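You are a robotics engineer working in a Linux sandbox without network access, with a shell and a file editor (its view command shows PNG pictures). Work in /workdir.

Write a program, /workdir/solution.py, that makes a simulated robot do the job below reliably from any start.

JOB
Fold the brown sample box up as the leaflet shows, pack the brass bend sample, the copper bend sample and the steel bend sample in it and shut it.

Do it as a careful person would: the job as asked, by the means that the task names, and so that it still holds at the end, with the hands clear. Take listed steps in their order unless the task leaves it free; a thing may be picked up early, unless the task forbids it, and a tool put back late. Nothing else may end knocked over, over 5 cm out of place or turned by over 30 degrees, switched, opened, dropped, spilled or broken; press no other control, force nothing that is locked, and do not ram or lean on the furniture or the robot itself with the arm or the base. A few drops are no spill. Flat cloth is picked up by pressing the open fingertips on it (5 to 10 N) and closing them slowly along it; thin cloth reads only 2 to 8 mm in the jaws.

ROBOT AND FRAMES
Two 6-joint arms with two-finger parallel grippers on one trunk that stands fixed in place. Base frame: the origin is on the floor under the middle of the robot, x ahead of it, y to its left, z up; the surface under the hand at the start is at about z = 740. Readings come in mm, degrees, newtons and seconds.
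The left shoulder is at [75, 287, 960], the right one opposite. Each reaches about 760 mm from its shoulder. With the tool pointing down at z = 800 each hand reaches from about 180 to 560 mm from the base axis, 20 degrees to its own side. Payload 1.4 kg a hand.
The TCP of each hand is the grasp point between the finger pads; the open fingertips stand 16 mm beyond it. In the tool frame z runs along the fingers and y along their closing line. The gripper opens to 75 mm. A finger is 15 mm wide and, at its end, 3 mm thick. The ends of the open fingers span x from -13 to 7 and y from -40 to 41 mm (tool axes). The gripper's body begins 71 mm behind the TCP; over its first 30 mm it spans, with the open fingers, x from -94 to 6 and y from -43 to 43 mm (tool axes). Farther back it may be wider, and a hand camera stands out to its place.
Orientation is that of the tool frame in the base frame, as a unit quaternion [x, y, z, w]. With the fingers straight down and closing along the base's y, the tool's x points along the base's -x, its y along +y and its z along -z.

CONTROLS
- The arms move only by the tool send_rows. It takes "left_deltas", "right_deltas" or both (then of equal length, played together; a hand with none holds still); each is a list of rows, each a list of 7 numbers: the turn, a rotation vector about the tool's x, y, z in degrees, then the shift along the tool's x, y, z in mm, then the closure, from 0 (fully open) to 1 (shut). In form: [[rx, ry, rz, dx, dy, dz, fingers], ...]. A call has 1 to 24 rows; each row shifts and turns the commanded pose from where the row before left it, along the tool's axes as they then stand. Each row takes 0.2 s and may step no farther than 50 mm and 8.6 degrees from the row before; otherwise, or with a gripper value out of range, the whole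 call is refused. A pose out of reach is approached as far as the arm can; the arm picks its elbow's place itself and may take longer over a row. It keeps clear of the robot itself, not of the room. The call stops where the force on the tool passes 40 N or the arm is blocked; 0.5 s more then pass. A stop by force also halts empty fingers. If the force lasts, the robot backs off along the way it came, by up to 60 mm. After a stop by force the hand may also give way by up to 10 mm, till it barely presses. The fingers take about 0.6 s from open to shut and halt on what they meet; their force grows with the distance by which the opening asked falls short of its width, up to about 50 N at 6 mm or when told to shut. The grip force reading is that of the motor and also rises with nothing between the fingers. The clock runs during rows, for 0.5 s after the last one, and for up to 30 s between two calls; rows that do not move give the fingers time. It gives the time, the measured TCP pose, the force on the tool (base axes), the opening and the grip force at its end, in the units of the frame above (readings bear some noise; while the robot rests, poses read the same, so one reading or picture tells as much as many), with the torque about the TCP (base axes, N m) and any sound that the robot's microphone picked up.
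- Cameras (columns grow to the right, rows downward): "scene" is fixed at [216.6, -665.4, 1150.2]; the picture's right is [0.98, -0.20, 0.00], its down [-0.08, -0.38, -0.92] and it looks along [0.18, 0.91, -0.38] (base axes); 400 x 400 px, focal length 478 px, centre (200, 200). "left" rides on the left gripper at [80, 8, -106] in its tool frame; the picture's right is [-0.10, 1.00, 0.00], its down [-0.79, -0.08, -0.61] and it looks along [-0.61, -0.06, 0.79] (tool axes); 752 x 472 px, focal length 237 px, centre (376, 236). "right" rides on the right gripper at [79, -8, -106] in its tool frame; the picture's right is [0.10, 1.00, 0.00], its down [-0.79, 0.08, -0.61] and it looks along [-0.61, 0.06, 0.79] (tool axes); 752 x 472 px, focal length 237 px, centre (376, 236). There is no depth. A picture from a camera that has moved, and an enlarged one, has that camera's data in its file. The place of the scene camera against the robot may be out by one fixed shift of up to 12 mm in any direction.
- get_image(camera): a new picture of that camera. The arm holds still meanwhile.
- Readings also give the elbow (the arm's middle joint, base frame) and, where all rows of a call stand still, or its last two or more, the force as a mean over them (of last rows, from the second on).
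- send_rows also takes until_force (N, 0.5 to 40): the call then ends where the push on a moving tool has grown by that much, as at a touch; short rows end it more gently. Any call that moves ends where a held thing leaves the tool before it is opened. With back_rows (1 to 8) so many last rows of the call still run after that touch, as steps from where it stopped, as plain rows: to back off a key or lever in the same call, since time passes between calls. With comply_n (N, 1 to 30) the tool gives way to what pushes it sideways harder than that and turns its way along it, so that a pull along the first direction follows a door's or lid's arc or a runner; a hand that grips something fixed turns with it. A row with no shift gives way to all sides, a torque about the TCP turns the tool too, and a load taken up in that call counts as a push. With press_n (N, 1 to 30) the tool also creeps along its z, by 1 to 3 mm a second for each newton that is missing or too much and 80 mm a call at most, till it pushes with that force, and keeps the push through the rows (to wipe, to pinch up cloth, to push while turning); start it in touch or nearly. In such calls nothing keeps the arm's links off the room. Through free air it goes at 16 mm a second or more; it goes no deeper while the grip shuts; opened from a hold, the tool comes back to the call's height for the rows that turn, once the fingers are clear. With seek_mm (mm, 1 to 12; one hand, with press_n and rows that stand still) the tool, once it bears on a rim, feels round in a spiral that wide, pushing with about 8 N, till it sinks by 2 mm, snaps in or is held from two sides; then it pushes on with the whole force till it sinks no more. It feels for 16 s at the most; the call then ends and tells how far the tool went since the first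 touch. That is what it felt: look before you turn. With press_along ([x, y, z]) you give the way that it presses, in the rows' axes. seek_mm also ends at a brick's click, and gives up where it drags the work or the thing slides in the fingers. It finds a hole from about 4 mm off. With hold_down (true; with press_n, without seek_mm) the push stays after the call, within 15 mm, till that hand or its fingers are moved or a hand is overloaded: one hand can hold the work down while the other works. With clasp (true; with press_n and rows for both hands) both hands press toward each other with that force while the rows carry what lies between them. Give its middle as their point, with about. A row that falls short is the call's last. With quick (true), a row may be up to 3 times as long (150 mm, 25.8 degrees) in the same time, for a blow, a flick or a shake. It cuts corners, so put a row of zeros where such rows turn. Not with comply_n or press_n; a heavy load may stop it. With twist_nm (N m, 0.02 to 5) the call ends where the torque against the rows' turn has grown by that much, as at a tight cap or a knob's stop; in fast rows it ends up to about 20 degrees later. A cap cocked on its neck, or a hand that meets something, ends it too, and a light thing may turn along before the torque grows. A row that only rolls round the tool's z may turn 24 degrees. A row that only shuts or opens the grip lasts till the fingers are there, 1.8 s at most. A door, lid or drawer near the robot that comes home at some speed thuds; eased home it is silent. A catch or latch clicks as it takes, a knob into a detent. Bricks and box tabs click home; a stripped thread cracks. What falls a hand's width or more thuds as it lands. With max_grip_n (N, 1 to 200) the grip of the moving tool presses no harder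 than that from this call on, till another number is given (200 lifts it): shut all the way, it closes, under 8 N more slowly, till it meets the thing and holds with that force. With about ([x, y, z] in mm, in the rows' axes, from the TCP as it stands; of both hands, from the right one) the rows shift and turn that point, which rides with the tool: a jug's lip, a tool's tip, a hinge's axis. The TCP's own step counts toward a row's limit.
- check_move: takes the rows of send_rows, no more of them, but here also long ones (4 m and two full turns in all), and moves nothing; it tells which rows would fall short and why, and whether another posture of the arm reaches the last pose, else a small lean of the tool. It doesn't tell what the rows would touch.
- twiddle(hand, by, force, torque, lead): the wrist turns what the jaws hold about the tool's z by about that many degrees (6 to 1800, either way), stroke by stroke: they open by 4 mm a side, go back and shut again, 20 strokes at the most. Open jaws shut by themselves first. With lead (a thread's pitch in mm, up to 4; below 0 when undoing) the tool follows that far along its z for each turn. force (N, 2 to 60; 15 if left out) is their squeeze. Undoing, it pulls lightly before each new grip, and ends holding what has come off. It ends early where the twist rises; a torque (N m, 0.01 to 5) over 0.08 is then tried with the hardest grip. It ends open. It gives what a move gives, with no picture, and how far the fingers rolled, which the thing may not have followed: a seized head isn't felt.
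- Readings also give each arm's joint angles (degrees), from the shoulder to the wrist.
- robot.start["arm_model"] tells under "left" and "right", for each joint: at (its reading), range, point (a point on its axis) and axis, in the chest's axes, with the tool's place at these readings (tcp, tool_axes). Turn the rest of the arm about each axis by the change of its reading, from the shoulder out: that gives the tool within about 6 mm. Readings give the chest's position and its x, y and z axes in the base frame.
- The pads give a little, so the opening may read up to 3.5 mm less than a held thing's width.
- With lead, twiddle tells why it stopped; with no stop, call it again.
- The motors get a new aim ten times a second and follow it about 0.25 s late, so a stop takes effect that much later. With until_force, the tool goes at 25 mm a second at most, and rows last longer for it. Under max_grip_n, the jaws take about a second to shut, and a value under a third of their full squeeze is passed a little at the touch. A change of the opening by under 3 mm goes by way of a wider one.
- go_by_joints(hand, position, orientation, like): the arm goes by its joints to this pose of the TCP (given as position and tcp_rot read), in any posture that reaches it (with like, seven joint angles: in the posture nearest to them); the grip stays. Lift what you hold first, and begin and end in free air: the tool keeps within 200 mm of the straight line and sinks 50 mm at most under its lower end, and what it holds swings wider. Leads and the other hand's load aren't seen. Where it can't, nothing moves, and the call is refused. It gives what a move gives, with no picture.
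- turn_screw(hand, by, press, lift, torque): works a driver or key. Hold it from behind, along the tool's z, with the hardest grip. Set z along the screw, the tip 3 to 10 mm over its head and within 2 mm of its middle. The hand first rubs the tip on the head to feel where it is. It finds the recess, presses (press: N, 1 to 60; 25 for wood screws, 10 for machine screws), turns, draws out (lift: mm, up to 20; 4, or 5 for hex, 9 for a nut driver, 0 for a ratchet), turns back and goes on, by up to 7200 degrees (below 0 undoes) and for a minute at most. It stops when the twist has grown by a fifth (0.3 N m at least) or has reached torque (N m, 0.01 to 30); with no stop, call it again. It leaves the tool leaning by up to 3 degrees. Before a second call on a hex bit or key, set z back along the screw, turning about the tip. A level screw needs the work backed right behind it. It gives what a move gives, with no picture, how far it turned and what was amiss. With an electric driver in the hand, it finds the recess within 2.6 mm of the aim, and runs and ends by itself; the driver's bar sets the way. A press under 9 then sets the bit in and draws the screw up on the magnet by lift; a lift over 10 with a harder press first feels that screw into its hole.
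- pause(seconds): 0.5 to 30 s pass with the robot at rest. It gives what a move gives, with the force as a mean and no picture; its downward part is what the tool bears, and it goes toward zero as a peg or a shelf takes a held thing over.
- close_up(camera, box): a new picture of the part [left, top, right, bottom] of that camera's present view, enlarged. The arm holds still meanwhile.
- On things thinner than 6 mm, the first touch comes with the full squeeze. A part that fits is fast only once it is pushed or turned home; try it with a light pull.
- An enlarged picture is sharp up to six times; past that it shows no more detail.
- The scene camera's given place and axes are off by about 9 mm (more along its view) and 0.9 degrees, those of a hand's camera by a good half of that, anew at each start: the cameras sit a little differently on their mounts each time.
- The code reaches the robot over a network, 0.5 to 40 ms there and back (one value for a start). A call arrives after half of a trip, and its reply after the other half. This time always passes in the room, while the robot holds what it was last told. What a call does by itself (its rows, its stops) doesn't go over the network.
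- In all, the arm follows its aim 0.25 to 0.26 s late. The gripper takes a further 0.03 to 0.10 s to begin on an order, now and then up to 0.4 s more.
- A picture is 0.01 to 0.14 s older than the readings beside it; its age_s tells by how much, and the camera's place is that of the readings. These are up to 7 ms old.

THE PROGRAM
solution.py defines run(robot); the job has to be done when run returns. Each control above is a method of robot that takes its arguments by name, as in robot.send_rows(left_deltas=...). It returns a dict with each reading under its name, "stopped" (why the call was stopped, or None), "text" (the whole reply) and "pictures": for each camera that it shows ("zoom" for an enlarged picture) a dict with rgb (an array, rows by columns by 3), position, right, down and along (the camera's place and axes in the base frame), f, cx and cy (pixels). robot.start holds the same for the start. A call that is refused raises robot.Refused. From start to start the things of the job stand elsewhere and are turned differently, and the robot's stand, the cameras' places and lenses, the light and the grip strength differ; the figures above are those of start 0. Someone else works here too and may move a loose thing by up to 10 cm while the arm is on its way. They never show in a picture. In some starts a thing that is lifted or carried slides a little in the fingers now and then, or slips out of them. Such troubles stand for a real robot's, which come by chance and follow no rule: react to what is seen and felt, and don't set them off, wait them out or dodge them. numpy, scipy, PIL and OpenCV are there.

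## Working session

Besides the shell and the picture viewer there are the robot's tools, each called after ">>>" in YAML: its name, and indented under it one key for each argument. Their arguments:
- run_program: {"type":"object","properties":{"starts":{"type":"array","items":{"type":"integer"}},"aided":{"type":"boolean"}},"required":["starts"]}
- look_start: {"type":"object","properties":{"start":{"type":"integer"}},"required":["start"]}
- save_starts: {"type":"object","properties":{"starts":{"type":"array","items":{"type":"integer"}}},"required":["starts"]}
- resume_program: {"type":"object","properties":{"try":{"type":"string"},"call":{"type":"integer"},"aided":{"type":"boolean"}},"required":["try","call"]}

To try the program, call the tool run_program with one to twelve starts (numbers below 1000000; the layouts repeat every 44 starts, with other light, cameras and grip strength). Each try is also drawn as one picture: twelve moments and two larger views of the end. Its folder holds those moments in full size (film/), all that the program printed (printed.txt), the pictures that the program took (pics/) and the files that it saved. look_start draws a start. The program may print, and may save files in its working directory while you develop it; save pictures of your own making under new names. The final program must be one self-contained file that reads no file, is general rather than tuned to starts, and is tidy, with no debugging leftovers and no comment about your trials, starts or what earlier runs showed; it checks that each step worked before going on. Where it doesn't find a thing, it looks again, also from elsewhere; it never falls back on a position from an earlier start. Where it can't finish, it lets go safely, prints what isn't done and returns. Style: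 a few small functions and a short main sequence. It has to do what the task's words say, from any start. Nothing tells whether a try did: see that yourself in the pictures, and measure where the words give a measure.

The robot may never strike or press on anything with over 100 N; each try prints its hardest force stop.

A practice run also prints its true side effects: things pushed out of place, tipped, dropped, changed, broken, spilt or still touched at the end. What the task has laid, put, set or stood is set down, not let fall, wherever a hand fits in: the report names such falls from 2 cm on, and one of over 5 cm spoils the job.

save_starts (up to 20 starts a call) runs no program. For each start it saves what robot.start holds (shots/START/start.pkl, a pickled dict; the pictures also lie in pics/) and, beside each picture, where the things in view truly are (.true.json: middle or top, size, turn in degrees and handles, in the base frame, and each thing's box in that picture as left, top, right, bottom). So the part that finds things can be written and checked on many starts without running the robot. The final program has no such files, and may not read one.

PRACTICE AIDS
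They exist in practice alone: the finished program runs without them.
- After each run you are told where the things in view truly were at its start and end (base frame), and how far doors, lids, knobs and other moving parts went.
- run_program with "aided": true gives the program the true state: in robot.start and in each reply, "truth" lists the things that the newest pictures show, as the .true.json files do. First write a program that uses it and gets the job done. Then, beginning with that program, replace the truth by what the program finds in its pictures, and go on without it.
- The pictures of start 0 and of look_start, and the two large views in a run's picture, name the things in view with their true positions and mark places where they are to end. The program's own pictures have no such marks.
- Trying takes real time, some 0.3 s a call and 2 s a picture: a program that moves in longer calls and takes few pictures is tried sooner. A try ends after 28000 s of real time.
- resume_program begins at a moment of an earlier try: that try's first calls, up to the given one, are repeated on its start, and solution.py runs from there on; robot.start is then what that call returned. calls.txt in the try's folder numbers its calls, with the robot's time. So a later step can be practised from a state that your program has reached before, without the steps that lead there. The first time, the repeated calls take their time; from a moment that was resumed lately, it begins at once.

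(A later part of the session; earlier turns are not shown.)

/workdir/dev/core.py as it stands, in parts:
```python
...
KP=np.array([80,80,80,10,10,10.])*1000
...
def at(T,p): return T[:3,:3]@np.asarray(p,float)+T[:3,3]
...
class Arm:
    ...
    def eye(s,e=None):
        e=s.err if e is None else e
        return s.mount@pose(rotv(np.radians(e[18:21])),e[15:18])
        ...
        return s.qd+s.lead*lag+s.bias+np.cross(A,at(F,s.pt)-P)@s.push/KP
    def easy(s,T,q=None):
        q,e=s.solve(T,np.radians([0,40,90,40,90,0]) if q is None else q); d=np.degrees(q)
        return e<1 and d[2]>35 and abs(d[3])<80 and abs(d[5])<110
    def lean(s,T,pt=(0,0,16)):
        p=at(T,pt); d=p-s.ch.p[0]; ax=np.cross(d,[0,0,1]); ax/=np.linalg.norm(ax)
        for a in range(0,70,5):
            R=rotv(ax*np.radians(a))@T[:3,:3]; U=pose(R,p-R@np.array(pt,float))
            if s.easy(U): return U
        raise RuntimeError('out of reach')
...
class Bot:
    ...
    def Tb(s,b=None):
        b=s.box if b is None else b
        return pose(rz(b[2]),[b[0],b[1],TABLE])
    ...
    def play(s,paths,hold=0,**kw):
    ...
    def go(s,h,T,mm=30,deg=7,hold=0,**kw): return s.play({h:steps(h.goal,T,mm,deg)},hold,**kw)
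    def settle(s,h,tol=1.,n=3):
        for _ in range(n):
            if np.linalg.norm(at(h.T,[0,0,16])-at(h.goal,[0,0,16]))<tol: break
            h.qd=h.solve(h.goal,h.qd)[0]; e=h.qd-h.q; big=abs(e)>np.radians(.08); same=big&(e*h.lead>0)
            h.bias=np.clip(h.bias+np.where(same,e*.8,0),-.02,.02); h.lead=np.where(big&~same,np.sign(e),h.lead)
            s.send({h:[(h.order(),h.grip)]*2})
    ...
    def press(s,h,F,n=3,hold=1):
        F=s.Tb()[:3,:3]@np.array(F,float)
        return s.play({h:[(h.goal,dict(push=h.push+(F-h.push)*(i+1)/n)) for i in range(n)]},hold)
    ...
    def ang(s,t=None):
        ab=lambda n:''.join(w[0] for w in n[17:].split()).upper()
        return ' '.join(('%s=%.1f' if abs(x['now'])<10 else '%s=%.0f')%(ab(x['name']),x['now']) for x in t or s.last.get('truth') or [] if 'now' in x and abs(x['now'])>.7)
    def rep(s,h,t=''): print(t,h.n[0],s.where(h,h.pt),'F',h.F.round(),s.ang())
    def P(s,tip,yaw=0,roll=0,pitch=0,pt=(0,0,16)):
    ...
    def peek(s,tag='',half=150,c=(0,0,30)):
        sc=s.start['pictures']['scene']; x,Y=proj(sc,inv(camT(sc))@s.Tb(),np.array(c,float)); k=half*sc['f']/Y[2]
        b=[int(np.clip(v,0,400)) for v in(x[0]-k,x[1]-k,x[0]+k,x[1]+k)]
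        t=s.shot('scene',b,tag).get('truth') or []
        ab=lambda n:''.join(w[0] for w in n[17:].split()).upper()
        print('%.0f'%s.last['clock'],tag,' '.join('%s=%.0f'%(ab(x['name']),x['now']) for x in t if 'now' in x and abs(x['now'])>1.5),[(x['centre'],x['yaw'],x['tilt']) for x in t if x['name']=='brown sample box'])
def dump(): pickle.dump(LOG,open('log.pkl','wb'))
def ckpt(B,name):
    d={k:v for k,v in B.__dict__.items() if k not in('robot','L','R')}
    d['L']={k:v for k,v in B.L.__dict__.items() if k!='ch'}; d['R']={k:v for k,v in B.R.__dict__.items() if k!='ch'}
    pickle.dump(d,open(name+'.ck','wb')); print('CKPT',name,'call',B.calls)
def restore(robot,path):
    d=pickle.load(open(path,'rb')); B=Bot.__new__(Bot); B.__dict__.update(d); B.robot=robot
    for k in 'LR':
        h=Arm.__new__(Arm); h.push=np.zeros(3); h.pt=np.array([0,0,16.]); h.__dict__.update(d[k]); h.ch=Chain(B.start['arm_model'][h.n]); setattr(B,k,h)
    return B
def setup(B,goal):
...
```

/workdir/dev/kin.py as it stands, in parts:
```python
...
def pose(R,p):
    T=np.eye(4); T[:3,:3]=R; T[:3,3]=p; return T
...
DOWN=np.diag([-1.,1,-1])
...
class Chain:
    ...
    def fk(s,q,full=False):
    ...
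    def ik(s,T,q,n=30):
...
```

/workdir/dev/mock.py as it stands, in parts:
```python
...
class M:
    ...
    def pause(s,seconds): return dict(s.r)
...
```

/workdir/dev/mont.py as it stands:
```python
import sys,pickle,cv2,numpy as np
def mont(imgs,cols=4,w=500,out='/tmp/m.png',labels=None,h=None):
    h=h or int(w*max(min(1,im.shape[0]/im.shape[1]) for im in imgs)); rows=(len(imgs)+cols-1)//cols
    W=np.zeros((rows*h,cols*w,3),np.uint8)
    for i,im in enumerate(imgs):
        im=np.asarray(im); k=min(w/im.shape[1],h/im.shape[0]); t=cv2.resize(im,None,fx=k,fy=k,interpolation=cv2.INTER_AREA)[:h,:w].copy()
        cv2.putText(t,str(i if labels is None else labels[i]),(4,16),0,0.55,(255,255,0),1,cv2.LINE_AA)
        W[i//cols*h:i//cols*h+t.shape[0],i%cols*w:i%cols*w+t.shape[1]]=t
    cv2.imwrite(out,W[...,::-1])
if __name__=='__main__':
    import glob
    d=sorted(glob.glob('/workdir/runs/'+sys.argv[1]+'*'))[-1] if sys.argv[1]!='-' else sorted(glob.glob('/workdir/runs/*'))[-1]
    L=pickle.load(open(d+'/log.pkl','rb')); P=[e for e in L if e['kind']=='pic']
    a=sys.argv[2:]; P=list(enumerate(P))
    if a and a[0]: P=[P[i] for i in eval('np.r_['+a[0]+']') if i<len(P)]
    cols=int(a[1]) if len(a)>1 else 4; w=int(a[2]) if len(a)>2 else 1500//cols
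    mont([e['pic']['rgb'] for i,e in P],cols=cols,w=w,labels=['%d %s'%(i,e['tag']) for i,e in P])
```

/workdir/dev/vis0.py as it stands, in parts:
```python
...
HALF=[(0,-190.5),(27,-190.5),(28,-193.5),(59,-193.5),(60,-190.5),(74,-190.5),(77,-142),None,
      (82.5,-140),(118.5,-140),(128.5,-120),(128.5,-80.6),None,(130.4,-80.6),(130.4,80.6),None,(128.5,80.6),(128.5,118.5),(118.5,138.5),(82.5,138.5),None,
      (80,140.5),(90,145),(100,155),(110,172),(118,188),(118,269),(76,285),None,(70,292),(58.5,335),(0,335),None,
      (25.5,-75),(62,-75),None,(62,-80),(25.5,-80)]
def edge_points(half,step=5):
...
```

View /tmp/m.png

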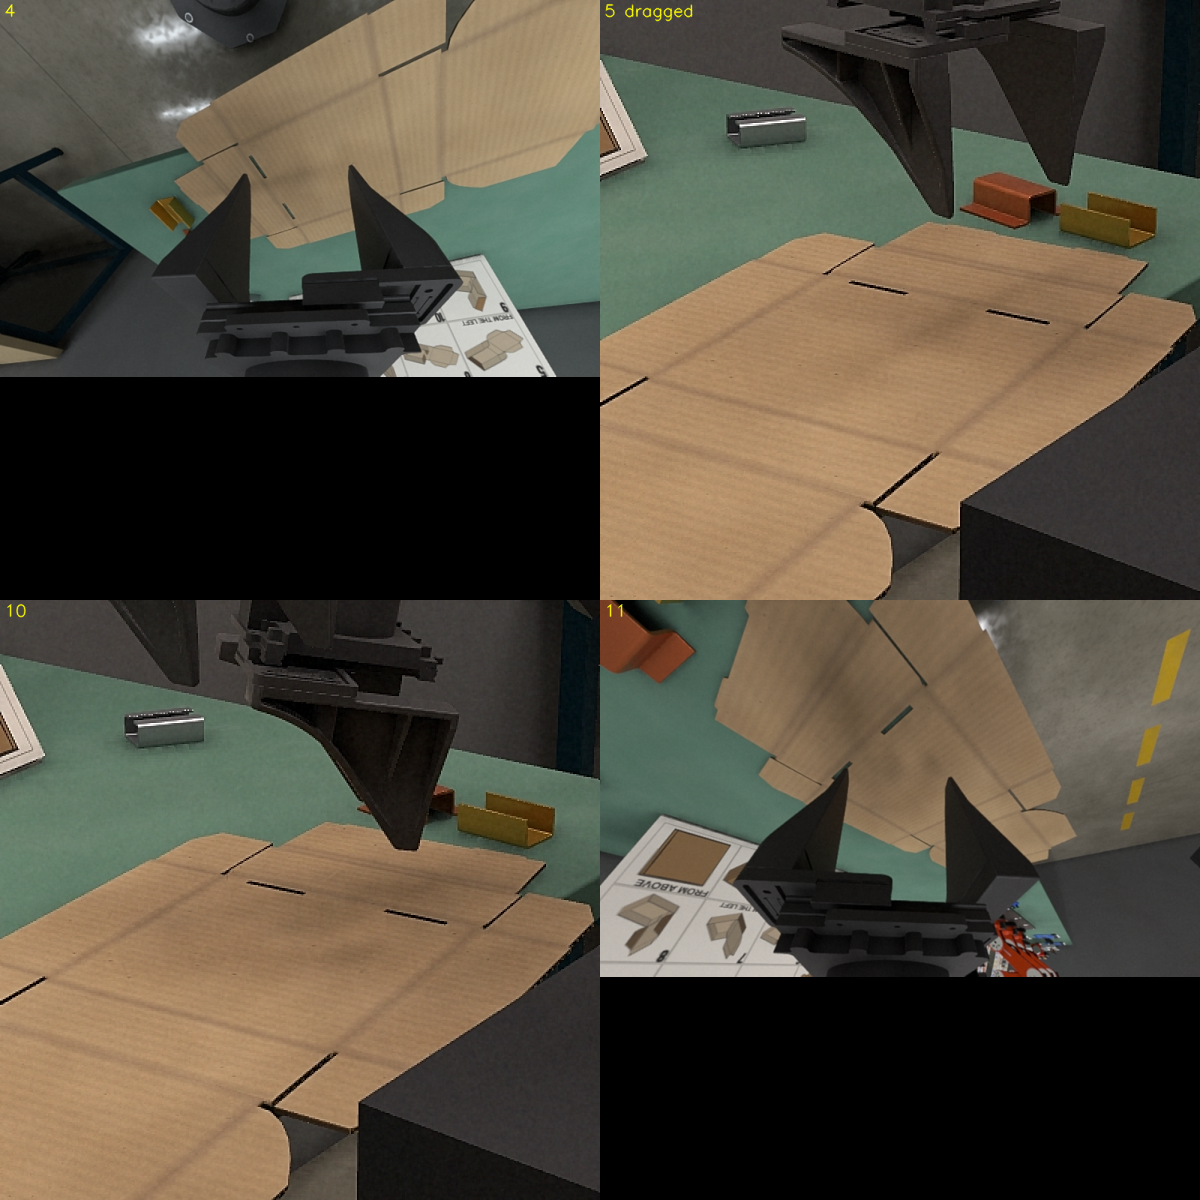

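```bash
cd /workdir; python3 - <<'E'
s=open('dev/core.py').read()
s=s.replace("    def easy(s,T,q=None):","""    def felt(s):
        F,_,P,A=s.ch.fk(s.q,True); J=np.cross(A,at(F,s.pt)-P); g=abs(np.cross(A,at(F,[-44,0,-100])-P)[:,2])/300
        lag=np.radians([.22,.35+.6*g[1],.45+.25*g[2],.65,.6,.6]); W=1/(KP*lag)
        return np.linalg.lstsq(J*W[:,None],(s.ch.ik(s.cmd,s.q)[0]-s.q-s.lead*lag)*KP*W,rcond=None)[0]
    def easy(s,T,q=None):""")
s=s.replace("'F',h.F.round(),s.ang())","'F',-(h.F@s.Tb()[:3,:3]).round(),'f',h.felt()@s.Tb()[:3,:3],s.ang())")
open('dev/core.py','w').write(s)
E
cat > dev/e9.py <<'E'
def run(robot):
    np.set_printoptions(precision=1,suppress=True,linewidth=200)
    B=restore(robot,'/workdir/runs/017_start18/setup.ck'); L,R=B.L,B.R; P,N,_=edge_points(HALF)
    try:
        h=R; h.grip=1; h.pt=np.array([6,0,16.]); T=h.lean(B.P((20,-65,40),80,0,-25,h.pt)); up=lambda T,z:pose(np.eye(3),[0,0,z])@T
        B.go(h,T); B.go(h,up(T,-25),hold=1); B.settle(h); B.go(h,up(T,-37),mm=5); B.press(h,(0,0,-15)); B.peek('hold'); B.rep(h,'hold')
        L.pt=np.array([0,-37.5,4]); sp=lambda u,z,roll=-25:B.P((u,50,z),-90,roll,0,L.pt)
        B.go(L,sp(-148,60)); B.go(L,sp(-148,-3),hold=1); B.settle(L); B.go(L,sp(-131,-3),mm=4,hold=1); B.rep(L,'under'); ckpt(B,'under')
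        for a in(0,5,10,20,30,45,60,75,90,105):
            r=51; B.go(L,sp(-79-r*np.cos(np.radians(a)),r*np.sin(np.radians(a)),-25 if a<60 else -25+(a-60)/2),mm=3,hold=1); B.rep(L,a)
        B.peek('up'); ckpt(B,'up')
        B.go(L,sp(-125,50,-10),mm=6,hold=2); B.rep(L,'off'); robot.pause(seconds=5); B.calls+=1; B.peek('later')
    except RuntimeError as e: print(e)
    finally: dump()
E
sh dev/mk e9
```

```text
(no output)
```

>>> resume_program:
  try: "017_start18"
  call: 48
  aided: true

```text
start 18: the program ran to its end; ended at 78 s after 50 calls; force stops 0; side effects: sample box is still touched; picture: runs/018_start18/film.png
truly, at the start (base frame, mm): brown sample box middle [521.0, 148.0, 741.0], turned 11.0 degrees; brass bend sample middle [419.0, -74.0, 749.0], turned 178.0 degrees; brown sample box inside top [521.0, 150.0, 743.0], turned 11.0 degrees; copper bend sample middle [507.0, -75.0, 751.0], turned 147.0 degrees; steel bend sample middle [727.0, -99.0, 749.0], turned 60.0 degrees; brown sample box left back ear middle [398.0, 235.0, 741.0], turned to 0.0 degrees (shut 90.0, open 0.0); brown sample box left side middle [419.0, 128.0, 741.0], turned to 0.0 degrees (shut 90.0, open 0.0); brown sample box left lid wing middle [387.0, 344.0, 741.0], turned to 0.0 degrees (shut 90.0, open 0.0); brown sample box back wall middle [500.0, 256.0, 741.0], turned to 0.0 degrees (shut 90.0, open 0.0); brown sample box left front ear middle [440.0, 20.0, 741.0], turned to -0.0 degrees (shut 90.0, open 0.0); brown sample box lid middle [480.0, 359.0, 741.0], turned to 0.0 degrees (shut 90.0, open 0.0); brown sample box front wall middle [543.0, 41.0, 742.0], turned to 0.0 degrees (shut 90.0, open 0.0); brown sample box wall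 top middle [548.0, 12.0, 742.0], turned to -0.0 degrees (shut 90.0, open 0.0); brown sample box right back ear middle [603.0, 276.0, 741.0], turned to 0.0 degrees (shut 90.0, open 0.0); brown sample box right side middle [624.0, 169.0, 742.0], turned to -0.0 degrees (shut 90.0, open 0.0); brown sample box inner wall middle [554.0, -15.0, 741.0], turned to -0.0 degrees (shut 90.0, open 0.0)
truly, at the end (base frame, mm): brown sample box middle [415.0, 160.0, 741.0], turned 9.0 degrees; brass bend sample middle [419.0, -74.0, 749.0], turned 178.0 degrees; brown sample box inside top [415.0, 162.0, 743.0], turned 9.0 degrees; copper bend sample middle [490.0, -76.0, 749.0], turned 169.0 degrees; steel bend sample middle [727.0, -99.0, 749.0], turned 60.0 degrees; brown sample box front wall middle [431.0, 51.0, 742.0], turned to 0.0 degrees (shut 90.0, open 0.0); brown sample box wall top middle [435.0, 23.0, 742.0], turned to -0.0 degrees (shut 90.0, open 0.0); brown sample box left side middle [311.0, 144.0, 742.0], turned to 1.1 degrees (shut 90.0, open 0.0); brown sample box left back ear middle [295.0, 253.0, 742.0], turned to 0.2 degrees (shut 90.0, open 0.0); brown sample box right front ear middle [534.0, 67.0, 742.0], turned to 0.1 degrees (shut 90.0, open 0.0); brown sample box inner wall middle [440.0, -5.0, 742.0], turned to -0.0 degrees (shut 90.0, open 0.0); brown sample box right side middle [518.0, 176.0, 742.0], turned to 0.2 degrees (shut 90.0, open 0.0); brown sample box back wall middle [398.0, 269.0, 741.0], turned to 0.0 degrees (shut 90.0, open 0.0); brown sample box left front ear middle [328.0, 36.0, 742.0], turned to 0.1 degrees (shut 90.0, open 0.0); brown sample box left lid wing middle [289.0, 361.0, 742.0], turned to 0.0 degrees (shut 90.0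, open 0.0); brown sample box lid middle [383.0, 372.0, 742.0], turned to -0.0 degrees (shut 90.0, open 0.0)
truly, parts that move: brown sample box left back ear turns from 90 (shut) to 0 (open) degrees: 0 at the start, 0 to 0.2 on the way, 0.2 at the end; brown sample box left side turns from 90 (shut) to 0 (open) degrees: 0 at the start, -0.5 to 2 on the way, 1.1 at the end; brown sample box left lid wing turns from 90 (shut) to 0 (open) degrees: 0 at the start, 0 to 0 on the way, 0 at the end; brown sample box back wall turns from 90 (shut) to 0 (open) degrees: 0 at the start, 0 to 0 on the way, 0 at the end; brown sample box left front ear turns from 90 (shut) to 0 (open) degrees: -0 at the start, -0 to 0.1 on the way, 0.1 at the end; brown sample box lid turns from 90 (shut) to 0 (open) degrees: 0 at the start, 0 to 0 on the way, -0 at the end; brown sample box front wall turns from 90 (shut) to 0 (open) degrees: 0 at the start, 0 to 0 on the way, 0 at the end; brown sample box wall top turns from 90 (shut) to 0 (open) degrees: -0 at the start, -0 to -0 on the way, -0 at the end
47 hold  [([414.0, 160.0, 741.0], 9.0, 0)]
hold r [ 17.1 -65.9  -2.6] F [  2.   1. -16.] f [ -0.1  -0.4 -13.2] 
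under l [-131.    51.2   -3.6] F [ 2. -1. -2.] f [ 0.6  0.1 -1.2] 
CKPT under call 73
0 l [-129.7   50.1   -1.9] F [0. 0. 2.] f [ 0.2  0.5 -0.7] 
5 l [-130.9   50.7    3.1] F [ 1. -1.  3.] f [ 1.4  0.6 -3.3] LS=1.4
10 l [-131.7   51.7    6.7] F [2. 0. 3.] f [ 0.9  0.4 -1. ] LS=1.9
20 l [-133.3   52.6   13.3] F [1. 1. 2.] f [ 1.4  0.5 -0. ] LS=2.0
30 l [-126.1   49.3   24.3] F [0. 0. 2.] f [ 1.5  0.7 -1.6] LS=1.1
45 l [-117.4   50.4   35.3] F [-0.  1.  2.] f [ 1.3  0.5 -1.7] LS=1.1
60 l [-105.8   51.1   43.2] F [0. 1. 2.] f [ 0.9  0.4 -1.6] LS=1.1
75 l [-92.7  49.6  49.4] F [ 5. -3. -3.] f [ 1.2  0.9 -4.6] LS=1.1
90 l [-93.1  53.1  65.7] F [ 16.  -6. -18.] f [  4.6   1.4 -15.5] LS=1.1
105 l [-98.7  56.2  82.2] F [ 19.  -7. -25.] f [  5.    2.3 -22.4] LS=1.1
70 up  [([415.0, 160.0, 741.0], 9.0, 0)]
CKPT up call 94
off l [-124.8   51.2   47.8] F [-2.  2.  1.] f [ 0.  -0.2  1.6] LS=1.1
72 later  [([415.0, 160.0, 741.0], 9.0, 0)]
```

```bash
cd /workdir
cat > dev/e9.py <<'E'
def run(robot):
    np.set_printoptions(precision=1,suppress=True,linewidth=200)
    B=restore(robot,'/workdir/runs/018_start18/under.ck'); L,R=B.L,B.R; P,N,_=edge_points(HALF)
    A=lambda:[x['now'] for x in B.last['truth'] if x['name'].endswith('left side')][0]
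    try:
        L.pt=np.array([0,-37.5,-4]); sp=lambda u,z,roll=-40:B.P((u,70,z),-90,roll,0,L.pt)
        B.go(L,sp(-138,-3),hold=1); B.settle(L); B.rep(L,'under')
        for d in(5,10,15,20,25,30,40,50,60,70,80):
            B.go(L,sp(-135+d*.75,d*.6),mm=2,hold=1); B.rep(L,d)
            if A()>45: break
        B.peek('up'); ckpt(B,'up')
        B.go(L,sp(-140,10),mm=4,hold=2); B.rep(L,'off'); robot.pause(seconds=5); B.calls+=1; B.peek('later')
    except RuntimeError as e: print(e)
    finally: dump()
E
sh dev/mk e9
```

```text
(no output)
```

>>> resume_program:
  try: "018_start18"
  call: 73
  aided: true

```text
start 18: the program ran to its end; ended at 77 s after 29 calls; force stops 1, the hardest at 40 N; side effects: sample box is still touched; picture: runs/019_start18/film.png
truly, at the start (base frame, mm): brown sample box middle [521.0, 148.0, 741.0], turned 11.0 degrees; brass bend sample middle [419.0, -74.0, 749.0], turned 178.0 degrees; brown sample box inside top [521.0, 150.0, 743.0], turned 11.0 degrees; copper bend sample middle [507.0, -75.0, 751.0], turned 147.0 degrees; steel bend sample middle [727.0, -99.0, 749.0], turned 60.0 degrees; brown sample box left back ear middle [398.0, 235.0, 741.0], turned to 0.0 degrees (shut 90.0, open 0.0); brown sample box left side middle [419.0, 128.0, 741.0], turned to 0.0 degrees (shut 90.0, open 0.0); brown sample box left lid wing middle [387.0, 344.0, 741.0], turned to 0.0 degrees (shut 90.0, open 0.0); brown sample box back wall middle [500.0, 256.0, 741.0], turned to 0.0 degrees (shut 90.0, open 0.0); brown sample box left front ear middle [440.0, 20.0, 741.0], turned to -0.0 degrees (shut 90.0, open 0.0); brown sample box lid middle [480.0, 359.0, 741.0], turned to 0.0 degrees (shut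 90.0, open 0.0); brown sample box front wall middle [543.0, 41.0, 742.0], turned to 0.0 degrees (shut 90.0, open 0.0); brown sample box wall top middle [548.0, 12.0, 742.0], turned to -0.0 degrees (shut 90.0, open 0.0); brown sample box right back ear middle [603.0, 276.0, 741.0], turned to 0.0 degrees (shut 90.0, open 0.0); brown sample box right side middle [624.0, 169.0, 742.0], turned to -0.0 degrees (shut 90.0, open 0.0); brown sample box inner wall middle [554.0, -15.0, 741.0], turned to -0.0 degrees (shut 90.0, open 0.0)
truly, at the end (base frame, mm): brown sample box middle [428.0, 170.0, 741.0], turned 0.0 degrees; brass bend sample middle [419.0, -74.0, 749.0], turned 178.0 degrees; brown sample box inside top [428.0, 172.0, 743.0], turned 0.0 degrees; copper bend sample middle [490.0, -76.0, 749.0], turned 169.0 degrees; steel bend sample middle [727.0, -99.0, 749.0], turned 60.0 degrees; brown sample box front wall middle [429.0, 60.0, 742.0], turned to 0.7 degrees (shut 90.0, open 0.0); brown sample box left back ear middle [323.0, 279.0, 742.0], turned to 0.2 degrees (shut 90.0, open 0.0); brown sample box wall top middle [429.0, 32.0, 742.0], turned to 0.0 degrees (shut 90.0, open 0.0); brown sample box left side middle [323.0, 169.0, 742.0], turned to 0.0 degrees (shut 90.0, open 0.0); brown sample box right front ear middle [533.0, 61.0, 742.0], turned to 1.2 degrees (shut 90.0, open 0.0); brown sample box inner wall middle [429.0, 3.0, 742.0], turned to -0.0 degrees (shut 90.0, open 0.0); brown sample box right side middle [533.0, 171.0, 742.0], turned to 0.2 degrees (shut 90.0, open 0.0); brown sample box back wall middle [427.0, 280.0, 742.0], turned to 0.0 degrees (shut 90.0, open 0.0); brown sample box left front ear middle [324.0, 59.0, 742.0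], turned to 1.2 degrees (shut 90.0, open 0.0); brown sample box left lid wing middle [332.0, 387.0, 742.0], turned to 0.0 degrees (shut 90.0, open 0.0); brown sample box lid middle [426.0, 385.0, 742.0], turned to -0.0 degrees (shut 90.0, open 0.0)
truly, parts that move: brown sample box left back ear turns from 90 (shut) to 0 (open) degrees: 0 at the start, 0 to 0.2 on the way, 0.2 at the end; brown sample box left side turns from 90 (shut) to 0 (open) degrees: 0 at the start, -0.5 to 14.6 on the way, 0 at the end; brown sample box left lid wing turns from 90 (shut) to 0 (open) degrees: 0 at the start, 0 to 0 on the way, 0 at the end; brown sample box back wall turns from 90 (shut) to 0 (open) degrees: 0 at the start, -1.8 to 0 on the way, 0 at the end; brown sample box left front ear turns from 90 (shut) to 0 (open) degrees: -0 at the start, -0 to 4 on the way, 1.2 at the end; brown sample box lid turns from 90 (shut) to 0 (open) degrees: 0 at the start, -0.7 to 0.1 on the way, -0 at the end; brown sample box front wall turns from 90 (shut) to 0 (open) degrees: 0 at the start, 0 to 5.2 on the way, 0.7 at the end; brown sample box wall top turns from 90 (shut) to 0 (open) degrees: -0 at the start, -0 to -0 on the way, 0 at the end
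under l [-137.9   70.    -3.2] F [-0. -2. -0.] f [-0.2  0.3  0.9] 
5 l [-132.7   70.4    2.8] F [1. 0. 4.] f [ 3.6  1.  -5.1] LS=0.8
10 l [-132.2   71.1    2.9] F [1. 0. 3.] f [ 2.4  1.1 -1.7] LS=1.0
15 l [-131.7   71.6    4.9] F [2. 1. 4.] f [ 4.8  1.5 -4.3] LS=3.1
20 l [-129.6   73.5    7.5] F [3. 0. 4.] f [ 4.7  1.1 -3.1] LS=5.4
25 l [-127.9   75.1    9.6] F [3. 0. 5.] f [ 5.6  1.2 -4.1] LS=7.4
30 l [-125.5   77.6   10.3] F [3. 0. 4.] f [3.2 0.5 0.2] LS=7.9
40 l [-120.6   83.    14.3] F [2. 0. 6.] f [ 1.7 -0.2  2.5] FW=1.0 LS=9.8 RFE=0.9 BW=-1.2
50 l [-116.8   86.1   18.9] F [ 3. -2.  6.] f [ 2.4 -0.6  2.5] FW=2.0 LS=12 RFE=1.8 BW=-1.6 LFE=1.1
60 l [-113.    89.5   22.1] F [ 3. -1.  7.] f [ 2.8 -0.9  2.5] FW=2.8 LS=12 RFE=2.6 BW=-1.7 LFE=1.8
70 l [-109.3   92.2   25.7] F [ 4. -2.  6.] f [ 2.7 -1.2  3.3] FW=3.8 LS=14 RFE=3.6 BW=-1.7 LFE=2.8
80 l [-104.6   95.1   30.1] F [ 5. -2.  6.] f [ 3.  -1.5  3.1] FW=5.2 LS=15 RFE=4.8 BW=-1.8 LFE=4.0
74 up FW=5 LS=15 RFE=5 BW=-2 LFE=4 [([428.0, 170.0, 749.0], 0.0, 5)]
CKPT up call 100
!! 76.8 [('stopped', 'stopped in row 10 (right hand): the force on the tool passed its limit at 40 N (the readings are from after the stop); the commanded pose is now the measured one'), ('stopped in row 10 (right hand)', 'the force on the tool passed its limit at 40 N (the readings are from after the stop); the commanded pose is now the measured one')]
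stopped
```

```bash
cd /workdir; ls runs/019_start18/film; python3 - <<'E'
import pickle,numpy as np,cv2,glob
exec(open('/workdir/dev/mont.py').read().split("if __name__")[0])
L=pickle.load(open('/workdir/runs/019_start18/log.pkl','rb'))
for e in L:
    if e['kind']=='move': r=e['r']; print(r['clock'],r['right_position'],r['right_ft_force'],r['left_ft_force'])
f=sorted(glob.glob('/workdir/runs/019_start18/film/*'))
mont([[e for e in L if e['kind']=='pic'][0]['pic']['rgb']]+[cv2.imread(x)[...,::-1] for x in f[-2:]],3,500)
E
```

```text
00_39s.png
01_44s.png
02_44s.png
03_50s.png
04_56s.png
05_56s.png
06_62s.png
07_62s.png
08_67s.png
09_72s.png
10_72s.png
11_77s.png
56.2 [437.6, 102.6, 761.8] [-0.9, -0.9, 14.9] [1.2, 0.0, 1.1]
57.2 [437.6, 102.7, 761.8] [-1.1, -1.7, 16.7] [0.1, 2.0, 0.4]
59.0 [437.6, 102.7, 761.8] [-1.5, -0.8, 17.4] [-0.6, -0.6, -3.8]
60.3 [437.6, 102.7, 761.8] [0.1, -0.7, 17.6] [-1.1, -0.5, -2.7]
61.6 [437.6, 102.7, 761.8] [-2.0, -0.4, 16.7] [-1.9, -1.0, -4.3]
62.9 [438.3, 103.2, 761.9] [2.3, 1.0, 18.2] [-2.5, -0.5, -4.0]
64.2 [438.4, 103.7, 761.9] [0.7, 1.7, 17.1] [-3.0, -0.5, -4.8]
65.6 [438.7, 104.3, 761.7] [0.8, 0.7, 17.3] [-3.4, -0.6, -4.3]
67.3 [438.8, 105.3, 762.1] [0.8, 0.4, 17.3] [-2.3, -0.4, -5.6]
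69.0 [439.4, 106.2, 762.4] [1.9, 1.2, 15.9] [-3.0, 1.2, -6.2]
70.8 [439.9, 106.6, 762.5] [1.3, 0.7, 18.7] [-3.5, 0.8, -6.6]
72.5 [440.4, 107.6, 762.7] [0.8, 0.7, 16.0] [-4.3, 1.0, -5.8]
74.2 [441.0, 108.3, 763.3] [0.9, 0.0, 17.7] [-4.9, 1.3, -6.5]
76.8 [442.6, 110.0, 766.6] [-0.8, -0.8, 2.1] [-0.3, -1.9, -0.9]
```

View /tmp/m.png

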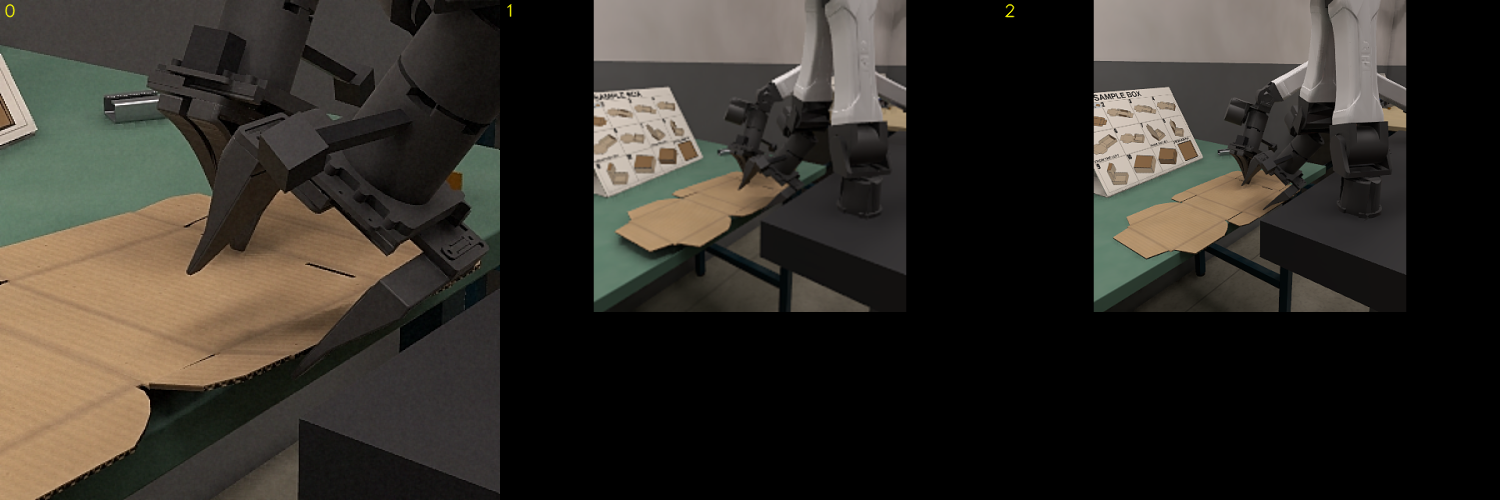

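```bash
cd /workdir
cat > dev/e9.py <<'E'
def run(robot):
    np.set_printoptions(precision=1,suppress=True,linewidth=200)
    B=restore(robot,'/workdir/runs/018_start18/under.ck'); L,R=B.L,B.R; P,N,_=edge_points(HALF)
    A=lambda:[x['now'] for x in B.last['truth'] if x['name'].endswith('left side')][0]
    try:
        B.press(R,(0,0,0)); B.go(R,pose(np.eye(3),[0,0,40])@R.goal); B.go(R,pose(DOWN,[330,-200,900]))
        L.pt=np.array([0,0,16.]); G=lambda a,r=12:B.P((-79-r*np.cos(np.radians(a)),40,1.5+r*np.sin(np.radians(a))),-90,a-90,0,L.pt)
        B.go(L,G(50),mm=5,deg=3,hold=1); B.settle(L); B.rep(L,'under'); B.peek('under',90,(-80,40,30))
        B.play({L:[(L.goal,dict(grip=g)) for g in np.linspace(0,1,12)]},2); B.rep(L,'shut'); B.peek('shut',90,(-80,40,30)); ckpt(B,'shut')
        B.press(L,(0,0,-5)); B.rep(L,'pr')
        for a in(60,70,80,90):
            B.go(L,G(a),deg=3,hold=1); B.rep(L,a); print(B.last['left_wrist_torque'],[(x['centre'],x['tilt']) for x in B.last['truth'] if x['name']=='brown sample box'])
        B.peek('up',90,(-80,40,30)); ckpt(B,'up'); B.press(L,(0,0,0))
        B.play({L:[(L.goal,dict(grip=g)) for g in np.linspace(1,0,8)]},2); B.rep(L,'open'); B.go(L,G(90,70),mm=10,hold=1); B.rep(L,'off'); robot.pause(seconds=10); B.calls+=1; B.peek('later')
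    except RuntimeError as e: print(e)
    finally: dump()
E
sh dev/mk e9
```

```text
(no output)
```

>>> resume_program:
  try: "018_start18"
  call: 73
  aided: true

```text
start 18: the program ran to its end; ended at 92 s after 33 calls; force stops 0; side effects: none; picture: runs/020_start18/film.png
truly, at the start (base frame, mm): brown sample box middle [521.0, 148.0, 741.0], turned 11.0 degrees; brass bend sample middle [419.0, -74.0, 749.0], turned 178.0 degrees; brown sample box inside top [521.0, 150.0, 743.0], turned 11.0 degrees; copper bend sample middle [507.0, -75.0, 751.0], turned 147.0 degrees; steel bend sample middle [727.0, -99.0, 749.0], turned 60.0 degrees; brown sample box left back ear middle [398.0, 235.0, 741.0], turned to 0.0 degrees (shut 90.0, open 0.0); brown sample box left side middle [419.0, 128.0, 741.0], turned to 0.0 degrees (shut 90.0, open 0.0); brown sample box left lid wing middle [387.0, 344.0, 741.0], turned to 0.0 degrees (shut 90.0, open 0.0); brown sample box back wall middle [500.0, 256.0, 741.0], turned to 0.0 degrees (shut 90.0, open 0.0); brown sample box left front ear middle [440.0, 20.0, 741.0], turned to -0.0 degrees (shut 90.0, open 0.0); brown sample box lid middle [480.0, 359.0, 741.0], turned to 0.0 degrees (shut 90.0, open 0.0); brown sample box front wall middle [543.0, 41.0, 742.0], turned to 0.0 degrees (shut 90.0, open 0.0); brown sample box wall top middle [548.0, 12.0, 742.0], turned to -0.0 degrees (shut 90.0, open 0.0); brown sample box right back ear middle [603.0, 276.0, 741.0], turned to 0.0 degrees (shut 90.0, open 0.0); brown sample box right side middle [624.0, 169.0, 742.0], turned to -0.0 degrees (shut 90.0, open 0.0); brown sample box inner wall middle [554.0, -15.0, 741.0], turned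 to -0.0 degrees (shut 90.0, open 0.0)
truly, at the end (base frame, mm): brown sample box middle [447.0, 165.0, 742.0], turned 9.0 degrees; brass bend sample middle [419.0, -74.0, 749.0], turned 178.0 degrees; brown sample box inside top [447.0, 166.0, 743.0], turned 9.0 degrees; copper bend sample middle [490.0, -76.0, 749.0], turned 169.0 degrees; steel bend sample middle [727.0, -99.0, 749.0], turned 60.0 degrees; brown sample box left side middle [344.0, 148.0, 742.0], turned to 0.3 degrees (shut 90.0, open 0.0); brown sample box left back ear middle [326.0, 256.0, 742.0], turned to 0.2 degrees (shut 90.0, open 0.0); brown sample box back wall middle [429.0, 273.0, 742.0], turned to -0.1 degrees (shut 90.0, open 0.0); brown sample box left front ear middle [362.0, 39.0, 742.0], turned to 0.1 degrees (shut 90.0, open 0.0); brown sample box left lid wing middle [318.0, 364.0, 742.0], turned to 0.0 degrees (shut 90.0, open 0.0); brown sample box front wall middle [465.0, 56.0, 742.0], turned to 0.0 degrees (shut 90.0, open 0.0); brown sample box lid middle [412.0, 376.0, 741.0], turned to 0.1 degrees (shut 90.0, open 0.0); brown sample box wall top middle [469.0, 28.0, 742.0], turned to -0.0 degrees (shut 90.0, open 0.0); brown sample box right side middle [550.0, 182.0, 742.0], turned to 0.2 degrees (shut 90.0, open 0.0); brown sample box right back ear middle [532.0, 290.0, 742.0], turned to 0.1 degrees (shut 90.0, open 0.0); brown sample box inner wall middle [474.0, 0.0, 742.0], turned to -0.0 degrees (shut 90.0, open 0.0)
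truly, parts that move: brown sample box left back ear turns from 90 (shut) to 0 (open) degrees: 0 at the start, 0 to 0.2 on the way, 0.2 at the end; brown sample box left side turns from 90 (shut) to 0 (open) degrees: 0 at the start, -0.2 to 0.3 on the way, 0.3 at the end; brown sample box left lid wing turns from 90 (shut) to 0 (open) degrees: 0 at the start, 0 to 0 on the way, 0 at the end; brown sample box back wall turns from 90 (shut) to 0 (open) degrees: 0 at the start, -0.1 to 0 on the way, -0.1 at the end; brown sample box left front ear turns from 90 (shut) to 0 (open) degrees: -0 at the start, -0 to 0.1 on the way, 0.1 at the end; brown sample box lid turns from 90 (shut) to 0 (open) degrees: 0 at the start, 0 to 0.1 on the way, 0.1 at the end; brown sample box front wall turns from 90 (shut) to 0 (open) degrees: 0 at the start, 0 to 0 on the way, 0 at the end; brown sample box wall top turns from 90 (shut) to 0 (open) degrees: -0 at the start, -0 to -0 on the way, -0 at the end
under l [-87.4  40.5  10.4] F [-0. -2.  1.] f [ 1.7  0.2 -1. ] 
63 under  [([419.0, 159.0, 742.0], 9.0, 0)]
shut l [-87.3  40.5  11.1] F [-0. -1.  2.] f [ 2.7  0.2 -2. ] 
67 shut  [([447.0, 165.0, 742.0], 9.0, 0)]
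CKPT shut call 87
pr l [-92.3  39.7   6.3] F [-0.  1.  1.] f [ 3.2  0.5 -5.3] 
60 l [-97.4  46.5   2.1] F [ 1. -0.  3.] f [ 1.8  0.6 -3.4] 
[-0.01, -0.07, 0.02] [([447.0, 165.0, 742.0], 0)]
70 l [-94.1  44.9   5.1] F [ 1. -0.  0.] f [ 0.8  0.5 -2.1] 
[0.0, -0.05, 0.04] [([447.0, 165.0, 742.0], 0)]
80 l [-89.7  43.4   5.1] F [ 2. -2. -1.] f [ 0.7  0.6 -3.3] 
[0.02, -0.08, 0.02] [([447.0, 165.0, 742.0], 0)]
90 l [-84.2  42.3   5.6] F [ 2. -1. -1.] f [-0.1  0.2  1.1] 
[0.01, -0.04, -0.01] [([447.0, 165.0, 742.0], 0)]
74 up  [([447.0, 165.0, 742.0], 9.0, 0)]
CKPT up call 98
open l [-80.1  40.8   9.8] F [ 1. -0. -0.] f [0.4 0.1 1.7] 
off l [-79.2  40.   67.3] F [ 0. -0.  2.] f [0.1 0.2 2.2] 
82 later  [([447.0, 165.0, 742.0], 9.0, 0)]
```

```bash
cd /workdir; python3 dev/mont.py - '0,1' 2 600
```

```text
(no output)
```

View /tmp/m.png

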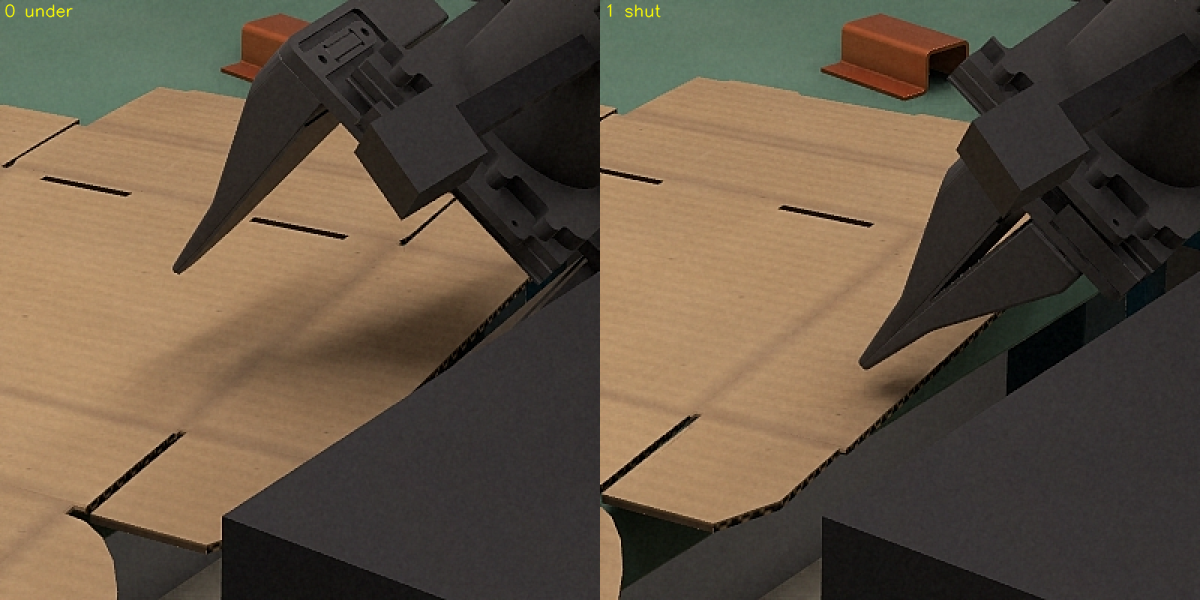

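```bash
cd /workdir; cat > dev/e9.py <<'E'
def run(robot):
    np.set_printoptions(precision=1,suppress=True,linewidth=200)
    B=restore(robot,'/workdir/runs/018_start18/under.ck'); L,R=B.L,B.R; P,N,_=edge_points(HALF)
    try:
        B.press(R,(-2,0,-22))
        for d in(4,12,25):
            L.pt=np.array([0,-37.5,16-d]); sp=lambda u,v,z=0:B.P((u,v,z),-90,-12-d/2,-12,L.pt)
            B.go(L,sp(-138,20),hold=1); B.settle(L); B.go(L,sp(-130,20),mm=3); B.press(L,(4,0,0)); B.rep(L,d)
            for v in(35,50,65,35,20):
                B.go(L,sp(-130,v),mm=3,hold=1); B.rep(L,v)
            B.press(L,(0,0,0)); L.bias[:]=0
        B.peek()
    except RuntimeError as e: print(e)
    finally: dump()
E
sh dev/mk e9
```

```text
(no output)
```

>>> resume_program:
  try: "018_start18"
  call: 73
  aided: true

```text
start 18: the program ran to its end; ended at 61 s after 13 calls; force stops 0; side effects: sample box is still touched; picture: runs/021_start18/film.png
truly, at the start (base frame, mm): brown sample box middle [521.0, 148.0, 741.0], turned 11.0 degrees; brass bend sample middle [419.0, -74.0, 749.0], turned 178.0 degrees; brown sample box inside top [521.0, 150.0, 743.0], turned 11.0 degrees; copper bend sample middle [507.0, -75.0, 751.0], turned 147.0 degrees; steel bend sample middle [727.0, -99.0, 749.0], turned 60.0 degrees; brown sample box left back ear middle [398.0, 235.0, 741.0], turned to 0.0 degrees (shut 90.0, open 0.0); brown sample box left side middle [419.0, 128.0, 741.0], turned to 0.0 degrees (shut 90.0, open 0.0); brown sample box left lid wing middle [387.0, 344.0, 741.0], turned to 0.0 degrees (shut 90.0, open 0.0); brown sample box back wall middle [500.0, 256.0, 741.0], turned to 0.0 degrees (shut 90.0, open 0.0); brown sample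 box left front ear middle [440.0, 20.0, 741.0], turned to -0.0 degrees (shut 90.0, open 0.0); brown sample box lid middle [480.0, 359.0, 741.0], turned to 0.0 degrees (shut 90.0, open 0.0); brown sample box front wall middle [543.0, 41.0, 742.0], turned to 0.0 degrees (shut 90.0, open 0.0); brown sample box wall top middle [548.0, 12.0, 742.0], turned to -0.0 degrees (shut 90.0, open 0.0); brown sample box right back ear middle [603.0, 276.0, 741.0], turned to 0.0 degrees (shut 90.0, open 0.0); brown sample box right side middle [624.0, 169.0, 742.0], turned to -0.0 degrees (shut 90.0, open 0.0); brown sample box inner wall middle [554.0, -15.0, 741.0], turned to -0.0 degrees (shut 90.0, open 0.0)
truly, at the end (base frame, mm): brown sample box middle [414.0, 160.0, 741.0], turned 9.0 degrees; brown sample box inside top [414.0, 162.0, 743.0], turned 9.0 degrees; steel bend sample middle [727.0, -99.0, 749.0], turned 60.0 degrees; brown sample box left side middle [311.0, 145.0, 742.0], turned to 0.1 degrees (shut 90.0, open 0.0); brown sample box front wall middle [431.0, 52.0, 741.0], turned to 0.0 degrees (shut 90.0, open 0.0); brown sample box wall top middle [435.0, 23.0, 742.0], turned to -0.0 degrees (shut 90.0, open 0.0); brown sample box left back ear middle [295.0, 253.0, 742.0], turned to 0.2 degrees (shut 90.0, open 0.0); brown sample box right front ear middle [534.0, 67.0, 742.0], turned to 0.1 degrees (shut 90.0, open 0.0); brown sample box inner wall middle [439.0, -5.0, 742.0], turned to -0.0 degrees (shut 90.0, open 0.0); brown sample box right side middle [518.0, 176.0, 742.0], turned to 0.2 degrees (shut 90.0, open 0.0); brown sample box left front ear middle [327.0, 36.0, 742.0], turned to 0.1 degrees (shut 90.0, open 0.0); brown sample box back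 wall middle [398.0, 269.0, 741.0], turned to 0.0 degrees (shut 90.0, open 0.0); brown sample box right back ear middle [501.0, 284.0, 742.0], turned to 0.1 degrees (shut 90.0, open 0.0); brown sample box left lid wing middle [289.0, 361.0, 742.0], turned to 0.0 degrees (shut 90.0, open 0.0); brown sample box lid middle [382.0, 372.0, 742.0], turned to -0.0 degrees (shut 90.0, open 0.0); brown sample box right lid wing middle [475.0, 389.0, 742.0], turned to 0.0 degrees (shut 90.0, open 0.0)
truly, parts that move: brown sample box left back ear turns from 90 (shut) to 0 (open) degrees: 0 at the start, 0 to 0.2 on the way, 0.2 at the end; brown sample box left side turns from 90 (shut) to 0 (open) degrees: 0 at the start, -0.2 to 0.1 on the way, 0.1 at the end; brown sample box left lid wing turns from 90 (shut) to 0 (open) degrees: 0 at the start, 0 to 0 on the way, 0 at the end; brown sample box back wall turns from 90 (shut) to 0 (open) degrees: 0 at the start, 0 to 0 on the way, 0 at the end; brown sample box left front ear turns from 90 (shut) to 0 (open) degrees: -0 at the start, -0 to 0.1 on the way, 0.1 at the end; brown sample box lid turns from 90 (shut) to 0 (open) degrees: 0 at the start, 0 to 0 on the way, -0 at the end; brown sample box front wall turns from 90 (shut) to 0 (open) degrees: 0 at the start, 0 to 0 on the way, 0 at the end; brown sample box wall top turns from 90 (shut) to 0 (open) degrees: -0 at the start, -0 to -0 on the way, -0 at the end
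left hand would fall short: row 3 (row 3: the arm would meet the other arm; short by 3.0 mm and 1.0 degrees; no clear posture reaches the last pose from here; it does with the tool turned by [1.0, -15
```

```bash
cd /workdir; python3 - <<'E'
s=open('dev/e9.py').read()
s=s.replace("        B.press(R,(-2,0,-22))\n","""        B.press(R,(0,0,0)); up=lambda T,z:pose(np.eye(3),[0,0,z])@T; B.go(R,up(R.goal,20)); R.pt=np.array([0,0,16.]); T=B.P((30,-75,3),20,-40,0)
        B.go(R,up(T,20)); B.go(R,T,mm=5); B.press(R,(-2,0,-20)); B.rep(R,'hold'); ckpt(B,'hold')
""").replace("for v in(35,50,65,35,20)","for v in(45,60,75,45,30)").replace("sp(-138,20)","sp(-138,30)").replace("sp(-130,20)","sp(-130,30)").replace("-12-d/2,-12,","-12-d/2,-20,")
open('dev/e9.py','w').write(s)
E
sh dev/mk e9
```

```text
(no output)
```

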